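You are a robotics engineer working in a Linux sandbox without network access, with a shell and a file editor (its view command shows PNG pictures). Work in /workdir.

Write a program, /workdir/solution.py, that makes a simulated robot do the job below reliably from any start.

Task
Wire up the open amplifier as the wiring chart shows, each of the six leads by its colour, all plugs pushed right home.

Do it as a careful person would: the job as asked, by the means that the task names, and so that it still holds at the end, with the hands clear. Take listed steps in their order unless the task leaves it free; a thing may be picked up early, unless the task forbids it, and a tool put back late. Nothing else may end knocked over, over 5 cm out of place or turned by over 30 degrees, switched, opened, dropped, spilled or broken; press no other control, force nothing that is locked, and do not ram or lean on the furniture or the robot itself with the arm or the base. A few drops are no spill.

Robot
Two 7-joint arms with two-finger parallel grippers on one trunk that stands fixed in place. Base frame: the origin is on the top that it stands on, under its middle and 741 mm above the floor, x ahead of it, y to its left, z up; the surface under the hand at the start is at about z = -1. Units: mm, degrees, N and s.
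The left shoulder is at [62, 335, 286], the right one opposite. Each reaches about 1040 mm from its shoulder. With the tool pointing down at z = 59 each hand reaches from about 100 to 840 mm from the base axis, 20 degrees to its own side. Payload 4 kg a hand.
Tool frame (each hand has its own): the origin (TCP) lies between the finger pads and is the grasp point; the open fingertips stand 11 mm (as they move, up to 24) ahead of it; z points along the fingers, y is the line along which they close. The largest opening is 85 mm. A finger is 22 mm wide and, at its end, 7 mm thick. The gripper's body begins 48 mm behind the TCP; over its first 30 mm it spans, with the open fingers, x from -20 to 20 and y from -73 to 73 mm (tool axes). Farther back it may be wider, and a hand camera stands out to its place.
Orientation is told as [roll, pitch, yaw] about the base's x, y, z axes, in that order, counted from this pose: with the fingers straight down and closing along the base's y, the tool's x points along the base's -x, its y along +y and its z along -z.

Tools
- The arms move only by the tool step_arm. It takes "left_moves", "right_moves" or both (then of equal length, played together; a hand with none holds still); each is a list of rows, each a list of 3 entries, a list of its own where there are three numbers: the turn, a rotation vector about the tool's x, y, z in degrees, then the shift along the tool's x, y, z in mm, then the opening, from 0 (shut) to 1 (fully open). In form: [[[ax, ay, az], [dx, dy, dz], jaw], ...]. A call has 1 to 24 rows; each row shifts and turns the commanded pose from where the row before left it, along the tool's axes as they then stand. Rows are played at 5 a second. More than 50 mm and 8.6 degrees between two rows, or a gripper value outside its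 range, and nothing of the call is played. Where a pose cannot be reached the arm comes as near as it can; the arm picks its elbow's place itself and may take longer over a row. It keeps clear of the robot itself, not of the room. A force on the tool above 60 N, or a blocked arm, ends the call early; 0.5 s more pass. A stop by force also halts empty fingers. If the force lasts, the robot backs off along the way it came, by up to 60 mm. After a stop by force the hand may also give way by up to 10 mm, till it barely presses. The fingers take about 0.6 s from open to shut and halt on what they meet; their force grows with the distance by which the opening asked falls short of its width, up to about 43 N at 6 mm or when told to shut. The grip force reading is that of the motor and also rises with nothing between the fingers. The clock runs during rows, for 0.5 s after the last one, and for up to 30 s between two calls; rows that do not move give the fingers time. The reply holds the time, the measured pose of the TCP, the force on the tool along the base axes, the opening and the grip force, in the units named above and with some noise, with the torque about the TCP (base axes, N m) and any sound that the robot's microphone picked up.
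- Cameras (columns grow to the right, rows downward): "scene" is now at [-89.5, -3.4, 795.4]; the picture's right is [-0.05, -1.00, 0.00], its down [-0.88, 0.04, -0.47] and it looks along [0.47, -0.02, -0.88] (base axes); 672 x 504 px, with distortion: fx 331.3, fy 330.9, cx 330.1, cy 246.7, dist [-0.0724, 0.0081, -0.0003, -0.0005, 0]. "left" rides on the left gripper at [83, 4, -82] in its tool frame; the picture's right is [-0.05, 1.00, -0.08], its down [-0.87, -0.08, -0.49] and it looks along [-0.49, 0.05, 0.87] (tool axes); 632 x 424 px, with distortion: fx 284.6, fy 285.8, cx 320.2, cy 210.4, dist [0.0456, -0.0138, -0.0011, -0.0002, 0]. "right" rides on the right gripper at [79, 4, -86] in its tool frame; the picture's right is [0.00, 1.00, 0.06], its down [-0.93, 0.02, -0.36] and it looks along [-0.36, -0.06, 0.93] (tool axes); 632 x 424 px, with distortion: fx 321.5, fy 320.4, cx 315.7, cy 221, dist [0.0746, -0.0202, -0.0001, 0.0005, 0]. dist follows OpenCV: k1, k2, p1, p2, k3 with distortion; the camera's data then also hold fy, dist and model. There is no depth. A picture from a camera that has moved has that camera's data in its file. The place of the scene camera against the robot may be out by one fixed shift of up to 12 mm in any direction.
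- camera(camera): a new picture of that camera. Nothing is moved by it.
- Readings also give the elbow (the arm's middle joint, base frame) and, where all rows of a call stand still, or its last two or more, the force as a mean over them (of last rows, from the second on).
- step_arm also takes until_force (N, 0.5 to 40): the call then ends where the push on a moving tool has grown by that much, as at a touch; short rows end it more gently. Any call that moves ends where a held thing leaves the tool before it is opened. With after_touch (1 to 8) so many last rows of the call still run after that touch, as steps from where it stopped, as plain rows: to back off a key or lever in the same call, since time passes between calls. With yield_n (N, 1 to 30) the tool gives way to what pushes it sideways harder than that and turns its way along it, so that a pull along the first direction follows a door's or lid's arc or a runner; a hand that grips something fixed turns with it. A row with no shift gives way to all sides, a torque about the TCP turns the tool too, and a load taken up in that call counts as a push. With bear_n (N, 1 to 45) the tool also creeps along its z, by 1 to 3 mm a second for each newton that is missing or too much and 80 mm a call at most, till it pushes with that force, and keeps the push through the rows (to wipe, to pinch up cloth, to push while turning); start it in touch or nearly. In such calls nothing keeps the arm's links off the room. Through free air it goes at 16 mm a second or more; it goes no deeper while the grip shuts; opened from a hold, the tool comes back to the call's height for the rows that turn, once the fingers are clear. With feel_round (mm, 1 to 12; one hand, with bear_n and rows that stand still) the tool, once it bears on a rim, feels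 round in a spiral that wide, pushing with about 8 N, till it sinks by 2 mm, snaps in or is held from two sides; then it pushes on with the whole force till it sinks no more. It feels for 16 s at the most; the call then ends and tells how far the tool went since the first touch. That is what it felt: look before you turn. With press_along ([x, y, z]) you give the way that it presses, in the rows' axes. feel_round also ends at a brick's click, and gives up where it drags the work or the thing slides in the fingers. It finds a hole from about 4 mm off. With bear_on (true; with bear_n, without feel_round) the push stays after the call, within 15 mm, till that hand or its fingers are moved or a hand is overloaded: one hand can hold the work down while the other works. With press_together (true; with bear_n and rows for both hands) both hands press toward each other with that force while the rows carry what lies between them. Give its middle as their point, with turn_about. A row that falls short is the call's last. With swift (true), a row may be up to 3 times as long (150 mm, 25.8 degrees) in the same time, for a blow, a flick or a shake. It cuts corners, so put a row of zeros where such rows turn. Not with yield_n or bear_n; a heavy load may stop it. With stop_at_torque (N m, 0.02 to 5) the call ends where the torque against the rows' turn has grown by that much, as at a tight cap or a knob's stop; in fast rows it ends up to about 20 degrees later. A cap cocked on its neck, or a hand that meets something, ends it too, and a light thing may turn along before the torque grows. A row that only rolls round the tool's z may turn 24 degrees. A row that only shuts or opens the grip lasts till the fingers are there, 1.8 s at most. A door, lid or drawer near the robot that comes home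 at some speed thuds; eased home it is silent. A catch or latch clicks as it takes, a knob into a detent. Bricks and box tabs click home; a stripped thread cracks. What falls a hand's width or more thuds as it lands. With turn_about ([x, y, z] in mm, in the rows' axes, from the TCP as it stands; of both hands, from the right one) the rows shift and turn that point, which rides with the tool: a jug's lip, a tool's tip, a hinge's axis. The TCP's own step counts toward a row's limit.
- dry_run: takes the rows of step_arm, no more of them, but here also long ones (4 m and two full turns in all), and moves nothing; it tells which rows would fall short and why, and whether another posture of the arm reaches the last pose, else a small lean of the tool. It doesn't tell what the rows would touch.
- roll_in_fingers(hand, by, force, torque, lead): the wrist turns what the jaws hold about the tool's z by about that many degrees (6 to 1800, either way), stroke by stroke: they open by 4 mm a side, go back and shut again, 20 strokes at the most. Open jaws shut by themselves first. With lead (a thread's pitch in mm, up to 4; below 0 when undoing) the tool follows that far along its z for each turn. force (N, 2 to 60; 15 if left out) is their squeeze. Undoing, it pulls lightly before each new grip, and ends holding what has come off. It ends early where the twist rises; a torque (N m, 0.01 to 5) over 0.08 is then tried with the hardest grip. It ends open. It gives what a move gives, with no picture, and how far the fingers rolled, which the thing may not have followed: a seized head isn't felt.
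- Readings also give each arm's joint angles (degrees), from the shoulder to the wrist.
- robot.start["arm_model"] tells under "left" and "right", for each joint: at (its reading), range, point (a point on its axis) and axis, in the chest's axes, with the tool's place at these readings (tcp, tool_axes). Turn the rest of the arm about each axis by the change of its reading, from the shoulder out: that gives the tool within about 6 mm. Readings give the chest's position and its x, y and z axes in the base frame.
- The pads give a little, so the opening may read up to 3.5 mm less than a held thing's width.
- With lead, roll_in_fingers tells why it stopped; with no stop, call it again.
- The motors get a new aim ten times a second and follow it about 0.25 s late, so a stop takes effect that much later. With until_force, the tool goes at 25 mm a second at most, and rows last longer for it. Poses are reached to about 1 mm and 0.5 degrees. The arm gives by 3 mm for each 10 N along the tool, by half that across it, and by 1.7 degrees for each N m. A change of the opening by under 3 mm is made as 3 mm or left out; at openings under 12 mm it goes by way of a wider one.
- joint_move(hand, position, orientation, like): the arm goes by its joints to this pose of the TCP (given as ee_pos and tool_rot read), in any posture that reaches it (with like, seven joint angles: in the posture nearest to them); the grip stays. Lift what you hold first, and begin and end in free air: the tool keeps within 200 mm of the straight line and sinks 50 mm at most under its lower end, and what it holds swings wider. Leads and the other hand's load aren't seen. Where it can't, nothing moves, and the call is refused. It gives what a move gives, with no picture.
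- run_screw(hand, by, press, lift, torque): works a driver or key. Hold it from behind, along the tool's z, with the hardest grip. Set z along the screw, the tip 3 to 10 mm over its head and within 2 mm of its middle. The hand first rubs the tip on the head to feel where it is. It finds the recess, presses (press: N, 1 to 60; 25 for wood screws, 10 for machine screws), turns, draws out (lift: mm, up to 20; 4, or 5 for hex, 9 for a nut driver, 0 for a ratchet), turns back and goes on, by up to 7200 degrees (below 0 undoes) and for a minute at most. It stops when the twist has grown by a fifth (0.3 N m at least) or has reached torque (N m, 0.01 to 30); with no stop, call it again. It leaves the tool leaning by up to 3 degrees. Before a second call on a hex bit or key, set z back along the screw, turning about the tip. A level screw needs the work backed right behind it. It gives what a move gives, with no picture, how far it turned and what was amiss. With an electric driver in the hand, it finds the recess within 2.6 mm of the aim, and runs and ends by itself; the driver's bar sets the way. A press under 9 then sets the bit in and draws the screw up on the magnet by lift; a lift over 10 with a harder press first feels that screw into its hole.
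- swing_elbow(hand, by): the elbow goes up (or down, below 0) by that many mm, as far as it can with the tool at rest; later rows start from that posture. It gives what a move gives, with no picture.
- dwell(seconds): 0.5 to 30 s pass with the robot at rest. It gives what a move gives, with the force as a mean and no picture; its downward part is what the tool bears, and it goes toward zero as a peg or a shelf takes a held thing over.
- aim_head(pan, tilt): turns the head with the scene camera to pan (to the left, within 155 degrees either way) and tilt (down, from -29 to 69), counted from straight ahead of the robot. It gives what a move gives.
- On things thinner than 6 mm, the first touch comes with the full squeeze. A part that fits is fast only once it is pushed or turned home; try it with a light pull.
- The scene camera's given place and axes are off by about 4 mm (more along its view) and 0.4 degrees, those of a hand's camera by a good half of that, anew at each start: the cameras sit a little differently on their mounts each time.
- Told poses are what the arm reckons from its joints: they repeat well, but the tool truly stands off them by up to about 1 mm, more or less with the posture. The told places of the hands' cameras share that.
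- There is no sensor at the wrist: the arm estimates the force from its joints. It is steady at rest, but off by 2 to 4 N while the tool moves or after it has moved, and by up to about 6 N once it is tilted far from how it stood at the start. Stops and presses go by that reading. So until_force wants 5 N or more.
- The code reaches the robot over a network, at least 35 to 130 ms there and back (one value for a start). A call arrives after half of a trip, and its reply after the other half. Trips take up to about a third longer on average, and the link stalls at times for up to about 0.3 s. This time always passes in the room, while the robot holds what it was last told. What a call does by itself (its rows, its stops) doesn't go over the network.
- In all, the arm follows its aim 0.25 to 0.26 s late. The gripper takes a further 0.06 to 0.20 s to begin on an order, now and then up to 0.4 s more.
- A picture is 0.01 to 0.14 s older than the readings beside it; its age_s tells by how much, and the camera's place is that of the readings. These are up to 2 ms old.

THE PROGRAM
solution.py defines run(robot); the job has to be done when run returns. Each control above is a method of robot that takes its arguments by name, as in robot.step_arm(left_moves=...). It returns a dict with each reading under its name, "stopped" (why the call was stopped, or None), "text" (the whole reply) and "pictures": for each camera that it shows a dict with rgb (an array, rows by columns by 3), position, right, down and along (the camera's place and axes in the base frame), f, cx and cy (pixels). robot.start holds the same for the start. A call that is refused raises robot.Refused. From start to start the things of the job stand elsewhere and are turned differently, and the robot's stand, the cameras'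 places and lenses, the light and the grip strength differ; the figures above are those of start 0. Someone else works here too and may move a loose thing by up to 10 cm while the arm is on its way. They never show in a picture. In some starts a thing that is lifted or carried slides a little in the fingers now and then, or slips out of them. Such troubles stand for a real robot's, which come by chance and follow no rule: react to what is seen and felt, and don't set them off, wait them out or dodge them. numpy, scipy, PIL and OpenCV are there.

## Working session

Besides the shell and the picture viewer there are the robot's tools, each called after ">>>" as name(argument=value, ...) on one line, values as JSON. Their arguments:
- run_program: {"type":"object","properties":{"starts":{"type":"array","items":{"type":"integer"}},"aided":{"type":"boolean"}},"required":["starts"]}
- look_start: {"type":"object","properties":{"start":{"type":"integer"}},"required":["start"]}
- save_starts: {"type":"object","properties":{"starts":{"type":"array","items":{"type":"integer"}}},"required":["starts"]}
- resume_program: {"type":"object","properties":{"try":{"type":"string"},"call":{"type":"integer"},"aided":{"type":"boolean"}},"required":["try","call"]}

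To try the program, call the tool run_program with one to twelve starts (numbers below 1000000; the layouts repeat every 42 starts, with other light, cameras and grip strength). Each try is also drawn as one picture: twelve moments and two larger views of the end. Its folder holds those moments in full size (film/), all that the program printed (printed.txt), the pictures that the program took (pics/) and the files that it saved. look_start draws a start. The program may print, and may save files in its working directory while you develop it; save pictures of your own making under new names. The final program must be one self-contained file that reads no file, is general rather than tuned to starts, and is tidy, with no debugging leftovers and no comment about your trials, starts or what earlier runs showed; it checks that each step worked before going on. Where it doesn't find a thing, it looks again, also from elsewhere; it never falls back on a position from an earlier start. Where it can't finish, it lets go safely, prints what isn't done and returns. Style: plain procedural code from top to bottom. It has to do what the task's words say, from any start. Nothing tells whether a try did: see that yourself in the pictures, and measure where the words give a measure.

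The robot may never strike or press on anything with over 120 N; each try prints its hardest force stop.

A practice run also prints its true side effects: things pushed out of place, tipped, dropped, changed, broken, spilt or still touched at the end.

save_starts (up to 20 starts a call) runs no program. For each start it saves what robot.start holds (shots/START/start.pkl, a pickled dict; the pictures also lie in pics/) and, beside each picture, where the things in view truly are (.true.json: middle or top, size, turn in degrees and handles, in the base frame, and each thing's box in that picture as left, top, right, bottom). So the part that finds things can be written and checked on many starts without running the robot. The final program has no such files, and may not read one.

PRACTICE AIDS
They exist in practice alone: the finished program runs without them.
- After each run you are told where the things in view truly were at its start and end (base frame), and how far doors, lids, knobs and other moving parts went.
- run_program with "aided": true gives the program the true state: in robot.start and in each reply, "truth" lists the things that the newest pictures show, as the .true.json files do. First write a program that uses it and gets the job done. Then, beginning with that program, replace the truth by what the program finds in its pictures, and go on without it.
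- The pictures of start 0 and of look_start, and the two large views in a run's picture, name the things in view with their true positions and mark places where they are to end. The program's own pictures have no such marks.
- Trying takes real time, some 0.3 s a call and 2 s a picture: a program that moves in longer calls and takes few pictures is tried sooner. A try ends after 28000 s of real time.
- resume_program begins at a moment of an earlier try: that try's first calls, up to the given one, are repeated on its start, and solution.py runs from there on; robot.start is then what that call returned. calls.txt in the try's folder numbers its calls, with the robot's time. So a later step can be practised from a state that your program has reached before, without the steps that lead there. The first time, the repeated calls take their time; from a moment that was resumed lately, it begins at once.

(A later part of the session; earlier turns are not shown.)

```bash
cd /workdir; cat src/40_plan.py
```

```text
# ---------------------------------------------------------------- choosing grips and places

LEANS = np.array([35.0, 40.0, 45.0, 50.0, 55.0, 65.0, 75.0])
SIDES = np.radians(np.arange(0, 360, 10))
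WAYS = np.radians(np.arange(0, 360, 12))
LANDING_DISTANCES = (180.0, 210.0, 240.0)
# The first plug of a lead comes in this high over the sockets: low enough to leave the other one trailing far out.
TOW_HEIGHT = 42.0
# Nearer to the robot than this, the mast and the arms' bases leave a hand little room.
ROOMY_FROM = 160.0
# How far behind its face a plug is held: to be plugged in, to be moved, and by its cord.
GRIP_BACK, BODY_BACK, CORD_BACK = 19.3, 12.5, 39.0


def opening(back=GRIP_BACK, play=4.5):
    return 2 * ((CORD_RADIUS if back == CORD_BACK else PLUG_RADIUS) * W.scale + play)


def grip_point(plug, back):
    """Where a plug is pinched.  Its cord sags below its axis."""
    return plug.face - back * W.scale * plug.axis - 2.5 * UP * (back == CORD_BACK)


def on_bench(xy):
    return at_height(xy, resting_height(0.0))


def open_sockets(colour):
    return [socket for socket in W.wiring[colour] if socket not in W.seated]


def anchor_of(colour):
    """The socket that a half-done lead hangs on, or None."""
    return next((socket for socket in W.wiring[colour] if socket in W.seated), None)


def loose_plugs(colour):
    anchor = anchor_of(colour)
    plugs = [plug for plug in W.plugs if plug.colour == colour
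             and (anchor is None or norm(plug.face - socket_top(anchor)) < CORD_LENGTH + 60)]
    return sorted(plugs, key=lambda plug: -plug.score)[:len(open_sockets(colour))]


def crowding(hand, plug, p, R, gap):
    """The cost of the other plugs and cords that lie where the fingers come down."""
    tips = np.vstack([hand_points(hand, gap)[0], box_points((-11, 11), (-gap / 2, gap / 2), (14, FINGERTIP), 3)])
    tips = p[:, None] + tips @ np.swapaxes(R, 1, 2)
    low = tips[..., 2] < W.bench + 13
    ground = W.ground[cells(tips)]
    cost = 20 * (low & (ground > 0) & (ground != ground_code(plug.colour))).sum(1) / np.maximum(low.sum(1), 1)
    for near in (near for colour in TINTS for near in loose_plugs(colour) if near is not plug):
        ends = (near.face - np.array([[3], [PLUG_BODY - 1]]) * W.scale * near.axis)[:, :2]
        room = np.where(low, segment_distance(tips[..., :2], *ends), np.inf).min(1)
        cost += np.where(room > 4.5, np.maximum(8.5 - room, 0), np.inf)
    return cost


def rate_picks(hand, plug, back, leans, flips):
    """For ways to take hold of a plug: their postures, costs and the openings to come down with."""
    point = grip_point(plug, back)
    p, R = pick_pose(point, plug.axis, leans, flips)
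    q, cost = rate_poses(hand, p, R, opening())
    cost += 12 * max(1.68 - plug.score, 0)
    wide, narrow = crowding(hand, plug, p, R, opening()), crowding(hand, plug, p, R, opening(back, 2.5)) + 1
    tried = sum(3.0 * (np.abs(leans - lean) < 8) + 2 for who, where, lean in W.tried_grips
                if who == hand and norm(where - point) < 6)
    return q, cost + np.minimum(wide, narrow) + tried, np.where(wide <= narrow, opening(), opening(back, 2.5))


def seated_pose(top, side, lean):
    return grip_pose(top + GRIP_BACK * W.scale * UP, -UP, side, lean)


def rate_insertions(hand, socket):
    """Postures and costs, by lean and side, of holding a plug in a socket."""
    leans, sides = grid(LEANS, SIDES).reshape(-1, 2).T
    q, cost = rate_poses(hand, *seated_pose(socket_top(socket), heading(sides), leans), opening())
    cost += np.maximum(leans - 55, 0) / 6 + np.maximum(45 - leans, 0) / 12
    for away in socket_top(list(W.seated)) - socket_top(socket):
        hides_the_hole = (norm(away) < 70) & (norm(away - norm(away) * heading(sides)) < 13)
        cost += 3 * hides_the_hole
    cost += sum(2.0 * (heading(sides) @ side > 0.9) for who, where, side in W.tried_sides
                if (who, where) == (hand, socket))
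    return q.reshape(len(LEANS), -1, 7), cost.reshape(len(LEANS), -1)


def rate_lies(middles, axes, onward):
    """The cost of taking a plug from each of some places on the bench, given what follows for each hand and lean."""
    points = middles - (GRIP_BACK - BODY_BACK) * W.scale * axes
    least = np.full(len(points), np.inf)
    for hand in HANDS:
        for k in np.argsort(onward[hand]):
            todo = np.flatnonzero(least > onward[hand][k] + 0.3)
            if len(todo):
                cost = rate_poses(hand, *pick_pose(points[todo], axes[todo], LEANS[k]), opening())[1]
                least[todo] = np.minimum(least[todo], cost + onward[hand][k])
    return least


def ground_cost(colour, points):
    """How badly patches of points (the last axis but one) are taken up by other things."""
    ground = W.ground[cells(points)]
    blocked = ((W.heights[1][cells(points)] > 0) | (ground == FOREIGN)) & (off_case(points) > 14)
    return (15 * blocked + 30 * ((ground > 0) & (ground != ground_code(colour))) + (ground == UNSEEN)).mean(-1)


def rate_landings(colour, first, second):
    """The best places, counted from the first socket, to set down the lead's other plug, and their costs.
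    From there its cord draws it in, and may hold it aslant where it climbs over the case's wall."""
    top = socket_top(first)
    ways, spans, twists, aslant = grid(WAYS, (140, 160, 180), (-0.4, 0.4), (0, 1)).reshape(-1, 4).T
    middles = top + W.scale * spans[:, None] * heading(ways + twists / 2)
    tilt = aslant * np.clip((105 - off_case(middles)) / 130, 0, 0.5)
    middles[:, 2] = resting_height(tilt)
    axes = np.cos(tilt)[:, None] * heading(ways + twists) - np.sin(tilt)[:, None] * UP
    W.seated[first] = colour
    update_heights()
    lies = rate_lies(middles, axes, {hand: rate_insertions(hand, second)[1].min(1) for hand in HANDS})
    del W.seated[first]
    update_heights()

    def strip(start, end, half_width):
        return plug_points(top, heading(WAYS), grid(np.arange(start, end, 3),
                                                    np.arange(-half_width, half_width + 1, 3)).reshape(-1, 2))

    cost = ((np.minimum(lies, 12) + np.maximum(75 - off_case(middles), 0) / 12).reshape(len(WAYS), -1).mean(1)
            + ground_cost(colour, strip(110, 220, 36)) + 8 * (W.loops[cells(strip(10, 130, 9))] > 148 * W.scale).mean(1)
            + 10 * (W.heights[0][cells(strip(10, 200, 6))] > 68 * W.scale).any(1)
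            + sum(3.0 * (heading(WAYS) @ unit(way) > 0.9) for where, way in W.tried_landings if where == first))
    cost = np.concatenate([cost + ground_cost(colour, strip(170, far + 35, 45)) * (far - 135) / 140 + (240 - far) / 50
                           for far in LANDING_DISTANCES])
    best = np.argsort(cost)[:24]
    return W.scale * np.vstack([far * heading(WAYS) for far in LANDING_DISTANCES])[best], cost[best]


def rate_tows(hand, p, R, landings):
    """The cost of the hand's way in from each landing to each pose at a socket."""
    cost = np.zeros((len(p), len(landings)))
    for share, rise in ((1.0, 240), (0.85, TOW_HEIGHT), (0.55, TOW_HEIGHT), (0.25, TOW_HEIGHT)):
        i, j = np.nonzero(np.isfinite(cost))
        on_way = p[i] + share * landings[j] + rise * UP
        tips, body, _ = hand_clearance(hand, on_way, R[i], opening(play=0))
        cost[i, j] += (0.3 * postures(hand, on_way, R[i])[1] + 0.4 * np.sqrt(depth_in_loops(hand, on_way, R[i]))
                       + np.where(np.minimum(tips, body) > 5, 0, np.inf))
    return cost


def deliveries(colour):
    """For each hand and lean, the ways to put a plug of this lead into a socket."""
    sockets, anchor = open_sockets(colour), anchor_of(colour)
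    found = {hand: [[] for _ in LEANS] for hand in HANDS}
    for socket in sockets:
        landings, landing_cost = rate_landings(colour, socket, sum(sockets) - socket) if anchor is None else ([None], 0)
        for hand in HANDS:
            q, cost = rate_insertions(hand, socket)
            k, j = np.nonzero(np.isfinite(cost))
            sides = heading(SIDES[j])
            p, R = seated_pose(socket_top(socket), sides, LEANS[k])
            if anchor is None:
                extra = landing_cost + rate_tows(hand, p, R, landings) + 2.5 * np.maximum(sides @ unit(landings).T + 0.3, 0)
            else:
                extra = 3 * np.maximum(sides @ unit(socket_top(anchor) - socket_top(socket)), 0)[:, None]
            for i in np.flatnonzero(np.isfinite(extra.min(1))):
                found[hand][k[i]].append(SimpleNamespace(cost=cost[k[i], j[i]] + extra[i].min(), socket=socket,
                                                         side=sides[i], lean=LEANS[k[i]], q=q[k[i], j[i]], R=R[i],
                                                         landing=landings[extra[i].argmin()]))
    return found


def ranked(options, q):
    """The cost of the best delivery from a posture, and those that come close to it, the cheapest first.
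    A plug whose lead is already plugged in should be turned little."""
    costs = [option.cost + np.abs(option.q - q).max() / (80 if option.landing is None else 160) for option in options]
    return min(costs), [options[i] for i in np.argsort(costs) if costs[i] < min(costs) + 4]


def cheapest(plans):
    return min((plan for plan in plans if plan and np.isfinite(plan.cost)), key=lambda plan: plan.cost, default=None)


def best_pick(colour, options):
    """The cheapest grip with which a plug of this lead goes straight into a socket, or None."""
    picks = []
    for plug in loose_plugs(colour):
        for hand in HANDS:
            q, cost, gap = rate_picks(hand, plug, GRIP_BACK, LEANS, 1.0)
            for k in np.flatnonzero(np.isfinite(cost)):
                if options[hand][k]:
                    least, onward = ranked(options[hand][k], q[k])
                    picks.append(SimpleNamespace(kind="pick", cost=cost[k] + least, hand=hand, plug=plug, back=GRIP_BACK,
                                                 lean=LEANS[k], flip=1.0, gap=gap[k], onward=onward))
    return cheapest(picks)


def best_pull(colour, surcharge):
    """The cheapest grip with which the one seated plug of a lead is pulled out and delivered anew, or None."""
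    socket, pulls = anchor_of(colour), []
    del W.seated[socket]
    update_heights()
    options = deliveries(colour)
    for hand in HANDS:
        q, cost = rate_insertions(hand, socket)
        for k, j in enumerate(cost.argmin(1)):
            if np.isfinite(cost[k, j]) and options[hand][k]:
                least, onward = ranked(options[hand][k], q[k, j])
                pulls.append(SimpleNamespace(kind="pull", cost=surcharge + cost[k, j] + least, hand=hand,
                                             socket=socket, side=heading(SIDES[j]), lean=LEANS[k], onward=onward))
    W.seated[socket] = colour
    update_heights()
    return cheapest(pulls)


def rate_new_lies(plug, options):
    """Places and axes near a plug to which it may be moved, with the cost of going on from there."""
    anchor = anchor_of(plug.colour)
    yaws = np.radians(np.arange(0, 360, 20))
    xy = grid(np.arange(-275, 276, 25), np.arange(-275, 276, 25)).reshape(-1, 2)
    xy = plug.face[:2] + xy[norm(xy) <= 275]
    lane = np.linspace(middle_of(plug)[:2], xy, 40, axis=1)
    xy = xy[(W.heights[0][cells(lane[:, 6:])] < 30).all(1) & (W.ground[cells(xy)] >= BARE) & (off_case(xy) > 35)]
    middles, axes = on_bench(np.repeat(xy, len(yaws), 0)), heading(np.tile(yaws, len(xy)))
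    cost = norm(middles - plug.face) / 250 + np.maximum(ROOMY_FROM - middles[:, 0], 0) / 25
    cost += ground_cost(plug.colour, plug_points(middles, axes, grid(range(-44, 32, 4), range(-24, 25, 4)).reshape(-1, 2)))
    for near in (near for near in loose_plugs(plug.colour) if near is not plug):
        span = middles - middle_of(near)
        cost += np.maximum(150 - norm(span), 0) / 20 + 0.5 * (1 - (unit(span) * axes).sum(1))
    if anchor is not None:
        span = (middles - 20 * axes - socket_top(anchor)) * [1, 1, 0]
        bend = 1 - (unit(span) * axes).sum(1)
        cost += np.where(27 + np.hypot(norm(span), 80) + 25 * bend < CORD_LENGTH * W.scale, bend, np.inf)
    onward = {hand: np.array([min((option.cost for option in by_lean), default=np.inf) for by_lean in options[hand]])
              for hand in HANDS}
    ok = cost < 8
    lies = np.full(len(middles), np.inf)
    lies[ok] = rate_lies(middles[ok], axes[ok], onward)
    capped = np.minimum(lies, lies.min(initial=99) + 8).reshape(-1, len(yaws))
    return middles, axes, cost + 0.5 * lies + 0.25 * (np.roll(capped, 1, 1) + np.roll(capped, -1, 1)).ravel()


def best_move(colour, options, surcharge):
    """The cheapest way to lay a plug of this lead where it can be taken for its socket, or None."""
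    moves = []
    leans, flips = grid((-45, -25, 0, 25, 45), (1, -1)).reshape(-1, 2).T
    for plug in loose_plugs(colour):
        middles, axes, onward = rate_new_lies(plug, options)
        best = [i for i in np.argsort(onward)[:150] if np.isfinite(onward[i])]
        for hand, back in ((hand, back) for hand in HANDS for back in (BODY_BACK, CORD_BACK) if best):
            q, cost, gap = rate_picks(hand, plug, back, leans, flips)
            for k in np.flatnonzero(np.isfinite(cost)):
                p, R = pick_pose(middles[best] - (back - BODY_BACK) * W.scale * axes[best], axes[best], leans[k], flips[k])
                end_q, total = rate_poses(hand, p, R, opening())
                total += cost[k] + onward[best] + np.abs(end_q - q[k]).max(1) / 90 + 3 * (back == CORD_BACK)
                targets = [(p[i], R[i], end_q[i]) for i in np.argsort(total)[:5] if np.isfinite(total[i])]
                if targets:
                    moves.append(SimpleNamespace(kind="move", cost=surcharge + total.min(), hand=hand, plug=plug,
                                                 back=back, lean=leans[k], flip=flips[k], gap=gap[k], onward=targets))
    return cheapest(moves)


def cord_stretches(colour):
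    """Middles and directions of the places where a lead's cord has been seen to run alone and fairly straight."""
    pieces, _ = ndimage.label((W.ground == ground_code(colour)) & (W.heights[1] == 0), np.ones((3, 3)))
    cord = MAP_XY[(np.bincount(pieces.ravel()) > 60)[pieces] & (pieces > 0)]
    stretches = []
    for point in cord:
        near = cord[norm(cord - point) < 14]
        spread, ways = np.linalg.eigh(np.cov(near.T))
        if spread[0] < 4 and spread[1] > 45 and all(norm(point - done[0]) > 10 for done in stretches):
            stretches.append((near.mean(0), ways[:, 1]))
    middles, ways = np.reshape(stretches, (-1, 2, 2)).transpose(1, 0, 2)
    return at_height(middles, W.bench + CORD_RADIUS), at_height(ways, 0.0)


def best_drag(colour, surcharge):
    """The cheapest way to take a loose lead by its cord and draw it out into the open, or None."""
    drags = []
    leans, flips = grid((-45, -25, 0, 25, 45), (1, -1)).reshape(-1, 2).T
    ways, spans = grid(WAYS, (130, 180, 230, 280)).reshape(-1, 2).T
    pulls = spans[:, None] * heading(ways)
    for point, axis in zip(*cord_stretches(colour)):
        ends = point + pulls
        trail = plug_points(ends, heading(ways), grid(range(-130, 20, 5), range(-25, 26, 5)).reshape(-1, 2))
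        lane = plug_points(np.linspace(point, ends, 50, axis=1)[:, 5:], heading(ways)[:, None], grid([0], (-12, 0, 12))[0])
        room = (spans / 150 + ground_cost(colour, trail) + ground_cost(colour, lane).mean(1)
                + np.maximum(ROOMY_FROM + 20 - trail[..., 0], 0).mean(1) / 12
                + np.maximum(70 - off_case(trail), 0).mean(1) / 6
                + np.where((W.heights[0][cells(lane)] > 0).any((1, 2)) | (W.ground[cells(ends)] < BARE), np.inf, 0))
        best = np.argsort(room)[:12]
        extra = (min([norm(middle_of(plug) - point) for plug in loose_plugs(colour)] + [100]) / 50
                 + sum(3.0 for _, where, _ in W.tried_grips if norm(where - point) < 12))
        for hand in HANDS:
            p, R = pick_pose(point, axis, leans, flips)
            q, cost = rate_poses(hand, p, R, opening())
            cost += crowding(hand, SimpleNamespace(colour=colour), p, R, opening()) + np.abs(leans) / 20 + extra
            for k in (k for k in np.argsort(cost)[:2] if np.isfinite(cost[k])):
                end_q, total = rate_poses(hand, p[k] + pulls[best] + 10 * UP, np.tile(R[k], (len(best), 1, 1)), opening())
                total += cost[k] + room[best] + np.where(np.abs(end_q - q[k]).max(1) < 110, 0, np.inf)
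                drags.append(SimpleNamespace(kind="drag", cost=surcharge + total.min(), hand=hand, point=point, p=p[k],
                                             R=R[k], pull=pulls[best[total.argmin()]]))
    return cheapest(drags)


def least_cost(options):
    return min((option.cost for hand in HANDS for by_lean in options[hand] for option in by_lean), default=40.0)


def best_step(colour):
    """The cheapest thing to do next with a lead, or None; and by how much it is dearer than the delivery alone.
    The longer a lead has been worked on in vain, the sooner it is laid out anew."""
    options, vain = deliveries(colour), W.vain_steps[colour]
    least, step = least_cost(options), best_pick(colour, options)
    for_moving, for_laying_out = 6 + 1.5 * vain.count("move"), 10 - 1.5 * len(vain)
    if step is None or step.cost > least + for_moving + 1:
        step = cheapest([step, best_move(colour, options, for_moving)])
    if step is None or step.cost > least + for_laying_out + 4:
        step = cheapest([step, best_drag(colour, least + for_laying_out) if anchor_of(colour) is None
                         else best_pull(colour, for_laying_out + 5)])
    return step, step.cost - least if step else np.inf


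def wiring_order():
    """The order of the leads in which the finished ones stand least in the way, chosen from the last one back."""
    def effort(colour, finished):
        W.seated = {socket: done for done in finished for socket in W.wiring[done]}
        W.ground = np.where(np.isin(ground, [ground_code(done) for done in finished]), BARE, ground)
        update_heights()
        return least_cost(deliveries(colour)) ** 2

    ground, colours = W.ground, []
    if_first = {colour: effort(colour, []) for colour in W.wiring}
    while if_first:
        colours.insert(0, min(if_first, key=lambda colour: effort(colour, set(if_first) - {colour}) - if_first[colour]))
        del if_first[colours[0]]
    W.seated, W.ground = {}, ground
    update_heights()
    return colours
```

```bash
cd /workdir; cat src/50_job.py
```

```text
# ---------------------------------------------------------------- handling the plugs

# Where the pin is tried, from the expected middle of the hole: (toward the hand, along the line of the fingers).
PROBES = ((0, 0), (2.6, 0), (-2.6, 0), (1.3, 2.3), (-1.3, -2.3), (1.3, -2.3), (-1.3, 2.3),
          (5.2, 0), (-5.2, 0), (0, 4.6), (0, -4.6))
# The hardest push with a pinched plug, which would slide between the pads, and on a plug's back end.
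GRIP_PUSH, SHOULDER_PUSH = 21.0, 32.0
# Up to this push, a plug does not snap while the loop of its own cord is caught under it.
WARY_PUSH = 26.0
# A plug that leans in its hole jams, so a push on its back end is tried from these offsets toward the hand.
WIGGLES = (0.0, 3.5, -3.0)
WIDEST_GAP = 2.8
PAD_CORNER = np.array([PAD_HALF_WIDTH, 0.0, FINGERTIP])
# A plug that stands in a socket can be taken this much deeper than one on the bench.
DEEPER = 4.0


def holds(hand, back=GRIP_BACK):
    gap = W.reading[hand + "_finger_gap"]
    return W.gap[hand] == 0 and (0.7 < gap < 9 if back == CORD_BACK else abs(gap - opening(play=0)) < 1.7)


def let_go(hand):
    set_gap(hand, opening())
    withdraw(hand)


def forget_lead(colour, last_seen):
    """Takes a lead that has been carried off out of the maps, and notes where to look for it."""
    W.ground[W.ground == ground_code(colour)] = BARE
    W.plugs = [plug for plug in W.plugs if plug.colour != colour]
    W.last_seen[colour], W.vain_steps[colour] = last_seen, []


def close_on(hand, p, R):
    """Comes down to a pose at the bench and shuts the fingers, unless they meet something on the way."""
    on_the_bench = tip_height(p, R) < 1.8
    if come_down(hand, p, R, (28, 15)):
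        follow(hand, [(p - 5 * UP * on_the_bench, R)], 4.0, until_force=6)
        short = measured_pose(hand)[0][2] - p[2]
        if short < 2.5:
            shift(hand, UP * (0.8 if on_the_bench else -short))
            set_gap(hand, 0.0)


def take_up(pick):
    """Closes the fingers on a plug that lies on the bench.  Gives the place of its face in the tool's frame, or None."""
    hand = pick.hand
    W.tried_grips.append((hand, grip_point(pick.plug, pick.back), pick.lean))
    p, R = pick_pose(grip_point(pick.plug, pick.back), pick.plug.axis, pick.lean, pick.flip)
    set_gap(hand, opening())
    plug = go_to(hand, stand_off(p, R), R) and refine_plug([take(hand)], pick.plug, 6)
    if not plug:
        W.plugs = [plug for plug in W.plugs if plug is not pick.plug]
        W.last_seen[pick.plug.colour] = middle_of(pick.plug)
        return None
    if pick.gap < W.gap[hand]:
        set_gap(hand, pick.gap)
    close_on(hand, *pick_pose(grip_point(plug, pick.back), plug.axis, pick.lean, pick.flip))
    if holds(hand, pick.back):
        p, R = measured_pose(hand)
        return (plug.face - p) @ R * [1, 0, 1]
    let_go(hand)
    return None


def put_down(hand, p, R):
    follow(hand, [(p - 3 * UP, R)], 4.0, until_force=6)
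    let_go(hand)


def move_plug(move):
    """Lays a plug in a better place."""
    hand, face = move.hand, take_up(move)
    if face is None:
        return
    p, R = measured_pose(hand)
    for end_p, end_R, end_q in move.onward:
        here, there = p + R @ face, end_p + end_R @ face
        stations = ((here, 0), (here + 25 * UP, 0), (here + 50 * UP, 0.1), (there + 50 * UP, 1), (there + 10 * UP, 1))
        poses = plan_carry(hand, face, stations, end_q, end_R)
        if poses:
            passed = feel_along(hand, poses)
            if passed < len(poses):
                follow(hand, poses[passed::-1], 25.0)
                end_p, end_R = p, R
            W.last_seen[move.plug.colour] = end_p
            return put_down(hand, end_p, end_R)
    let_go(hand)


def drag_lead(colour, drag):
    """Draws a lead over the bench by its cord."""
    hand, p, R = drag.hand, drag.p, drag.R
    W.tried_grips.append((hand, drag.point, 0.0))
    set_gap(hand, opening())
    if go_to(hand, stand_off(p, R), R):
        close_on(hand, p, R)
        if holds(hand, CORD_BACK):
            feel_along(hand, [(p + 14 * UP + share * drag.pull, R) for share in np.linspace(0, 1, 9)])
            forget_lead(colour, measured_pose(hand)[0] - 70 * unit(drag.pull))
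        let_go(hand)


def route_to_socket(here, option, lead_in):
    """The stations of a plug's face from where it is to a point over its socket.

    The first plug of a lead goes so high that the other one hangs clear, covering the distance lead_in as it rises.
    It keeps that plug outside the case, sets it down at the landing and tows it in from there.
    """
    top = socket_top(option.socket)
    if option.landing is None:
        return ((here, 0), (here + 20 * UP, 0), (at_height(0.85 * here + 0.15 * top, top[2] + 65), 0.25),
                (at_height(0.5 * here + 0.5 * top, top[2] + 85), 0.85), (top + 10 * option.side + 62 * UP, 1))
    hang, way = top + option.landing, unit(option.landing)
    corners = []
    if off_case(np.linspace(here, hang, 30)[4:-4]).min() == 0 and off_case(here) > 0:
        corners = [from_amp((-CASE_HALF[0] - 45, np.clip(to_amp(end)[1], -CASE_HALF[1] - 30, CASE_HALF[1] + 30)), 0)
                   for end in (here, hang)]
    plan = at_height([here] + corners + [hang], 0.0)
    plan[0] += lead_in * unit(at_height(W.amp_middle, 0.0) - plan[0])
    under = cells(np.linspace(plan[:-1], plan[1:], 30))
    plan[:, 2] = W.bench + HANG_LENGTH * W.scale + np.clip(np.maximum(W.heights[2][under], W.loops[under]).max(), 30, 130)
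    gone = np.r_[0, np.cumsum(norm(np.diff(plan, axis=0)))]
    return ([(here, 0), (here + 40 * UP, 0)] + list(zip(plan, 0.3 + 0.5 * gone / gone[-1]))
            + [(at_height(hang, W.bench + 0.85 * HANG_LENGTH * W.scale), 0.93), (hang - 30 * way + TOW_HEIGHT * UP, 1),
               (top + 15 * way + TOW_HEIGHT * UP, 1)])


def plan_delivery(hand, face, options):
    """The first of some deliveries that the arm can make from where it holds a plug, with its poses; or None."""
    p, R = measured_pose(hand)
    for option in options[:6] + options[6:40:3]:
        for lead_in in (0, 70):
            option.poses = plan_carry(hand, face, route_to_socket(p + R @ face, option, lead_in), option.q, option.R)
            if option.poses:
                return option
    return None


def sight_socket(sightings, socket):
    """The top of a socket as the hand's camera has seen it from close by."""
    def misses(x):
        return np.concatenate([x / (2.0, 2.0, 1.3)] + [
            (hole_misses(view, holes, x) / [[0.35 if hole[0] == socket else 1.2] for hole in holes]).ravel()
            for view, holes in sightings if holes])

    return socket_top(socket) + least_squares(misses, np.zeros(3), loss="soft_l1", f_scale=2.0).x


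def level(hand):
    return measured_pose(hand)[0][2]


def touch_down(hand, most):
    """Goes down until the hand bears lightly on something, by so many millimetres at the most.  Gives its level."""
    shift(hand, -most * UP, 1.5, until_force=6)
    shift(hand, -2 * UP)
    return level(hand)


def bear_on(hand, spot, force):
    """One small step toward a downward force.  The hand keeps over a spot, unless that takes a great sideways force.
    Gives the force reached."""
    load = force_on(hand) - W.idle_force
    strain = max(norm(load[:2]) - 6 - load[2] / 4, 0) * unit(load[:2])
    sideways = 0.7 * (spot - measured_pose(hand)[0])[:2] + 0.4 * strain
    moved = shift(hand, at_height(sideways, -np.clip((force - load[2]) / 2.2, -12, 0.9 + force / 25)))
    return force_on(hand)[2] - W.idle_force[2] if moved else force


def bear_down(hand, spot, most, lowest):
    """Pushes down until a force or a level is reached, or a snap has come."""
    for _ in range(24):
        if "snap" in W.sounds or level(hand) < lowest or bear_on(hand, spot, most + 3) > most:
            break


def ease_off(hand, spot, force=0.0):
    for _ in range(5):
        if bear_on(hand, spot, force) < force + 4 and norm((spot - measured_pose(hand)[0])[:2]) < 1.2:
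            break


def press(hand, most, lowest, offsets=(0.0,)):
    """Pushes on a plug whose pin is in its hole, from one offset after another, until it snaps.  Tells whether it has."""
    start = measured_pose(hand)[0]
    for offset in offsets:
        if np.any(offset) and "snap" not in W.sounds and level(hand) > lowest:
            ease_off(hand, start + offset, 12)
        bear_down(hand, start + offset, most, lowest)
    return heard("snap")


def feel_for_hole(hand, face, option):
    """Sets the pin of the held plug into a socket's hole, where it sinks lower than on the flat beside it.
    Gives the socket's top and the place that the hand will have when the plug is home; or None."""
    socket, R = option.socket, option.R
    pin = W.scale * (13 if socket in JACK_SOCKETS else 9) * UP
    sightings = []
    for aside, rise in ((0, 22), (5, 12)):
        view = take(hand)
        sightings.append((view, find_holes(view, 7)))
        top = sight_socket(sightings, socket)
        touch = top + pin - R @ face
        if not come_down(hand, touch + aside * R[:, 1], R, (rise,)):
            return None
    if not any(holes for _, holes in sightings):
        return None
    heard("snap")
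    flat = touch_down(hand, 16)
    for along, across in PROBES if -7 < flat - touch[2] < 10 else ():
        aside = along * option.side + across * R[:, 1]
        spot = at_height(touch + aside, flat)
        in_place = shift(hand, 9 * UP) and come_down(hand, spot, R, (4, 2.5))
        W.idle_force = force_on(hand)
        if not (in_place and come_down(hand, spot, R, (-3.5,)) and holds(hand)):
            return None
        for sunk, force in ((0.7, 12), (1.6, 18)):
            if level(hand) < flat - sunk:
                bear_down(hand, spot, force, flat - 2.8)
        if level(hand) < flat - 2.8:
            return top + aside / 2, spot - pin
        flat = max(flat, level(hand) - 0.3)
    return None


def press_shoulder(hand, top, option, snapped, most):
    """Pushes a plug that stands in its socket right home by its back end, with the pads' corners on both sides of the
    cord.  That gives more force than the grip does.  Tells whether it has snapped by now."""
    home = top + PLUG_BODY * W.scale * UP - option.R @ PAD_CORNER + (min(option.lean, 55) - 46) / 10 * option.side
    set_gap(hand, opening())
    if feel_along(hand, [(home + 17 * UP, option.R)]) and come_down(hand, home, option.R, (13, 10)):
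        W.idle_force = force_on(hand)
        set_gap(hand, 5.5)
        if touch_down(hand, 14) > home[2] - 3:
            snapped = snapped or press(hand, most, home[2] - 3.5, np.outer(WIGGLES, option.side))
        if snapped:
            bear_down(hand, measured_pose(hand)[0], SHOULDER_PUSH - 2, home[2] - 7)
        ease_off(hand, measured_pose(hand)[0])
    return snapped


def take_standing(hand, top, grip):
    """Closes the open fingers on a plug that stands in a socket."""
    p, R = seated_pose(top - DEEPER * grip.side, grip.side, grip.lean)
    if follow(hand, [(p - 12 * R[:, 2] + 4 * UP, R)], 16.0) and follow(hand, [(p, R)], until_force=9):
        set_gap(hand, 0.0)
    return holds(hand)


def pull_out(hand, snapped):
    """Draws a plug up out of its socket, gently and then with a tug, and tells whether it has come out in the fingers.
    One that has snapped in comes out with a pop; until then the amplifier hangs on it, and has to be set down again."""
    (p, R), pops = measured_pose(hand), W.sounds.count("pop")
    for rise, stride in ((24, 3.0), (30, 15.0), (36, 36.0)):
        for _ in range(3):
            if level(hand) < p[2] + 18:
                follow(hand, [(p + rise * UP, R)], stride)
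        if not snapped or W.sounds.count("pop") > pops or not holds(hand):
            return holds(hand)
        follow(hand, [(p + 2 * UP, R)], 3.0)
    return False


def push_home(hand, colour, face, option):
    """Pushes a plug into its socket until it has snapped and no gap shows under it.  Failing that, takes it out again."""
    found = feel_for_hole(hand, face, option)
    if found is None:
        return False
    top, home = found
    snapped = press(hand, GRIP_PUSH, home[2])
    ease_off(hand, measured_pose(hand)[0])
    astray = measured_pose(hand)[0] - home
    snapped |= heard("snap")
    if not snapped and (astray[2] < -3 or norm(astray[:2]) > 4):
        return False
    doubts, pops = W.doubted.count(option.socket), W.sounds.count("pop")
    most = WARY_PUSH if option.landing is None and doubts < 2 else SHOULDER_PUSH
    snapped = press_shoulder(hand, top, option, snapped, most)
    if snapped and W.sounds.count("pop") == pops and (doubts > 2 or gap_under_plug(take(hand), colour, top) < WIDEST_GAP):
        return True
    W.doubted.append(option.socket)
    set_gap(hand, opening())
    return take_standing(hand, top + 2 * UP, option) and not pull_out(hand, snapped)


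def stand_aside(hand, colour, face, mate):
    """Brings an upright plug down to a free spot of the bench, with the lead's other plug a little way ahead of the hand."""
    p, R = measured_pose(hand)
    ways, heights = grid(WAYS, (16, 30, 50, 90)).reshape(-1, 2).T
    spots = at_height(mate + 80 * heading(ways), W.bench + heights)
    cost = (np.minimum(rate_poses(hand, spots - R @ face, np.tile(R, (len(spots), 1, 1)), opening())[1], 50) + heights / 8
            + ground_cost(colour, spots[:, None] + 25 * heading(WAYS)) + np.maximum(80 - off_case(spots), 0) / 8
            + np.maximum(ROOMY_FROM - spots[:, 0], 0) / 25 + 8 * np.maximum(heading(ways) @ R[:, 2], 0))
    end = spots[cost.argmin()] - R @ face
    for on_way in list(at_height([p, mate - R @ face, end], p[2] + 45)) + [end]:
        feel_along(hand, [(on_way, R)])


def deliver(hand, colour, face, option):
    """Takes a held plug to a socket, pushes it home and lets go.  Failing that, lays it on the bench."""
    p, R = measured_pose(hand)
    first = option.landing is not None
    mate = socket_top(option.socket) + (170 * unit(option.landing) if first else 0)
    passed = feel_along(hand, option.poses)
    arrived = passed == len(option.poses)
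    if arrived and holds(hand) and push_home(hand, colour, face, option):
        W.seated[option.socket] = colour
        W.tried_landings += [(option.socket, option.landing)] * first
        update_heights()
        forget_lead(colour, mate)
    elif not holds(hand):
        forget_lead(colour, mate)
    else:
        W.tried_sides.append((hand, option.socket, option.side))
        if arrived and first:
            stand_aside(hand, colour, face, mate)
            forget_lead(colour, mate)
        else:
            way_back = [(measured_pose(hand)[0] + 24 * UP, option.R)] * arrived + option.poses[:max(passed - 1, 1)][::-1]
            if feel_along(hand, way_back) == len(way_back):
                return put_down(hand, p, R)
    let_go(hand)


def plug_in(pick):
    face = take_up(pick)
    if face is not None:
        option = plan_delivery(pick.hand, face, pick.onward)
        if option:
            deliver(pick.hand, pick.plug.colour, face, option)
        else:
            let_go(pick.hand)


def replug(colour, pull):
    """Pulls out the one seated plug of a lead and delivers it anew, which lays the other plug on the bench again."""
    hand, socket = pull.hand, pull.socket
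    W.tried_sides.append((hand, socket, pull.side))
    p, R = seated_pose(socket_top(socket), pull.side, pull.lean)
    set_gap(hand, opening())
    if not go_to(hand, stand_off(p, R), R):
        return
    view = take(hand)
    top = sight_socket([(view, find_holes(view, 7))], socket)
    del W.seated[socket]
    update_heights()
    if take_standing(hand, top, pull):
        p, R = measured_pose(hand)
        face = (top - p) @ R * [1, 0, 1]
        option = plan_delivery(hand, face, pull.onward)
        if option and pull_out(hand, True):
            return deliver(hand, colour, face, option)
    W.seated[socket] = colour
    update_heights()
    let_go(hand)


# ---------------------------------------------------------------- keeping track

# Places on the bench, in the amplifier's measure, from which the leads are looked for.
LOOKOUTS = (((60, -290), "right"), ((-130, -270), "right"), ((-210, -70), "right"),
            ((-210, 70), "left"), ((-130, 270), "left"), ((70, 290), "left"))


def working_hand():
    return max(HANDS, key=lambda hand: np.abs(joints(hand) - rest_posture(hand)).max())


def look_down(hand, point, distance):
    return go_and_look(hand, point, distance) or go_and_look(other(hand), point, distance)


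def search_amp():
    """Looks round for the amplifier with the head, the arms out of the way."""
    for hand in HANDS:
        rest(hand)
    for pan in (0, 25, -25):
        order(W.robot.aim_head, pan=pan, tilt=60)
        if spot_amp(take("scene")):
            return True
    return False


def sockets_seen(view):
    """How many sockets a picture shows where they are expected, empty or with their plugs."""
    return len(find_holes(view, 6)) + sum(plug_shows(view, socket) for socket in W.seated)


def follow_amp(view):
    """Finds the amplifier's place anew if a picture from above shows that it has moved.  Gives the latest picture."""
    places = [(W.amp_middle, W.amp_yaw)]
    if sockets_seen(view) < 6 and (spot_amp(view) or search_amp()):
        places.append((W.amp_middle, W.amp_yaw))
        update_heights()
        view = look_down(view.camera, from_amp((-20, 0), 70), 300) or view
    fits = []
    for place, searches in [(place, (16, 5)) for place in places] + [(places[0], ())]:
        W.amp_middle, W.amp_yaw = place
        for search in searches:
            holes = find_holes(view, search)
            if holes and np.median(norm(hole_misses(view, holes, 0))) > 2:
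                fit_amp([(view, holes)], False)
        fits.append((sockets_seen(view), W.amp_middle, W.amp_yaw))
    _, W.amp_middle, W.amp_yaw = max(fits, key=lambda fit: fit[0])
    update_heights()
    return view


def plug_is_gone(socket):
    """Whether a socket, looked at from several sides, never shows its plug."""
    blanks = 0
    for way in heading(np.radians([0, 90, -90, 180])):
        view = go_and_look(working_hand(), socket_top(socket) + 42 * UP, 250, 0.45 * way - UP)
        if view and plug_shows(view, socket):
            return False
        blanks += bool(view) and sockets_seen(view) > 5
    return blanks > 1


def inspect_amp():
    """Strikes off the plugs that are no longer in their sockets, looking closely after a pop and at the end."""
    view = look_down(working_hand(), from_amp((-20, 0), 70), 300)
    if view:
        view = follow_amp(view)
        closely = heard("pop") or len(W.seated) == len(SOCKETS)
        for socket in list(W.seated):
            # From straight above, glare can make an empty socket look like a white plug.
            doubtful = closely and (W.seated[socket] == "white" or not plug_shows(view, socket))
            if find_holes(view, 4, [socket]) or doubtful and plug_is_gone(socket):
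                forget_lead(W.seated.pop(socket), socket_top(socket))
        update_heights()


def next_step(colour):
    """Takes a fresh look at a lead's loose plugs, from one place after another, until they are all measured or there is
    a good way to go on.  Gives the best thing to do, or None."""
    guess = best_pick(colour, deliveries(colour)) if loose_plugs(colour) and colour not in W.last_seen else None
    spots = [middle_of(plug) for plug in sorted(loose_plugs(colour), key=lambda plug: not guess or plug is not guess.plug)]
    if len(spots) == 2 and norm(spots[0] - spots[1]) < 130:
        spots = [np.mean(spots, 0)]
    if colour in W.last_seen:
        spots.insert(0, W.last_seen.pop(colour))
    close = [(guess.hand if guess else working_hand(), on_bench(spot), far) for far in (230, 350) for spot in spots]
    wide = [(who, from_amp(place, PLUG_RADIUS), 340) for place, who in LOOKOUTS]
    wide.sort(key=lambda look: norm(look[1] - (spots + [socket_top(W.wiring[colour][0])])[0]))
    step = None
    for look in close + wide[:3 if anchor_of(colour) is not None else None]:
        views = [look_down(*look)]
        if not views[0]:
            continue
        survey(views[0])
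        update_heights()
        fresh = [plug for plug in loose_plugs(colour) if plug.view is views[0]]
        measured = list(filter(None, [measure_plug(views[0].camera, plug, views) for plug in fresh]))
        W.plugs = [plug for plug in W.plugs if all(plug is not old for old in fresh)] + measured
        if measured:
            second_try = step is not None
            step, effort = best_step(colour)
            if effort < 13 or len(measured) == len(open_sockets(colour)) or second_try:
                return step
    return best_step(colour)[0]


def wire_lead(colour):
    """Works on one lead until it is done, or for as long as there is something to try."""
    for _ in range(14):
        step = next_step(colour) if open_sockets(colour) else None
        if step is None:
            return
        W.vain_steps[colour].append(step.kind)
        if step.kind == "move":
            move_plug(step)
        elif step.kind == "drag":
            drag_lead(colour, step)
        elif step.kind == "pick":
            plug_in(step)
            inspect_amp()
        else:
            replug(colour, step)
            inspect_amp()


# ---------------------------------------------------------------- the job

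def set_up(robot):
    vars(W).clear()
    W.robot, W.reading, W.sounds, W.random = robot, robot.start, "", np.random.default_rng(0)
    W.arm = {hand: arm_model(robot.start, hand) for hand in HANDS}
    W.gap = dict.fromkeys(HANDS, FULL_GAP)
    W.camera_fix = {camera: np.zeros(6) for camera in HANDS + ("scene",)}
    W.white = dict.fromkeys(HANDS, np.array([1.05, 1.03, 0.92]))
    W.camera_mount = {hand: (robot.start["pictures"][hand]["position"] - measured_pose(hand)[0]) @ measured_pose(hand)[1]
                      for hand in HANDS}
    W.scale, W.bench, W.wiring, W.seated = 1.0, -3.0, None, {}
    W.plugs, W.last_seen, W.tried_grips, W.tried_sides, W.tried_landings, W.doubted = [], {}, [], [], [], []
    W.vain_steps = {colour: [] for colour in TINTS}
    W.heights, W.loops = [np.full(MAP_XY.shape[:2], 200.0)] * 3, np.zeros(MAP_XY.shape[:2])
    W.clutter = np.zeros(MAP_XY.shape[:2], bool)
    W.ground = np.full(MAP_XY.shape[:2], UNSEEN, np.int8)


def study_bench():
    """Measures the amplifier with both hands' cameras, reads the chart and maps the leads."""
    if not (spot_amp(as_view("scene", W.robot.start["pictures"]["scene"])) or search_amp()):
        return False
    W.chart = SimpleNamespace(foot=W.amp_middle + [125, 0], yaw=0.0, scale=1.5, lean=np.radians(30))
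    update_heights()
    sightings, views = [], []
    for hand in HANDS:
        way = 1 if hand == "left" else -1
        colours = []
        for across, distance, yaw in ((0, 300, 0), (-60 * way, 240, way * np.pi / 2), (60 * way, 240, -way * np.pi / 2)):
            view = go_and_look(hand, from_amp((-20, across), SOCKET_HEIGHT + 5), distance, (0, -across / 120, -1), yaw)
            for search in (20, 5):
                holes = find_holes(view, search) if view else []
                if len(holes) > 3:
                    fit_amp(sightings + [(view, holes)], True)
            if len(holes) > 3:
                sightings.append((view, holes))
                colours += [hole[2] / hole[2].mean() for hole in holes]
                W.white[hand] = np.median(colours, 0)
        update_heights()
        for sideways in (0, 0.4, -0.4):
            if W.wiring is None:
                view = go_and_look(hand, at_height(W.amp_middle + [110, 0], W.bench + 150), 290, (1, sideways, -0.8), 0)
                score, chart = spot_chart(view) if view else (0, None)
                if score > 0.6:
                    W.chart, W.wiring = chart, read_chart(view, chart)
                    update_heights()
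        views += [go_and_look(hand, from_amp(place, 30), 320) for place, who in LOOKOUTS if who == hand]
    for view in filter(None, views):
        survey(view)
    update_heights()
    return len(sightings) > 1 and W.wiring is not None


def run(robot):
    set_up(robot)
    if not study_bench():
        print("Not done: the amplifier or its wiring chart could not be made out; no lead is plugged in.")
        return
    for colour in 3 * wiring_order():
        try:
            wire_lead(colour)
        except robot.Refused as refusal:
            print(f"A move was refused while wiring the {colour} lead: {refusal}")
            let_go(working_hand())
    for hand in HANDS:
        rest(hand)
    for colour in W.wiring:
        for socket in open_sockets(colour):
            print(f"Not done: the {colour} lead is not plugged into {SOCKET_NAMES[socket]}.")
```

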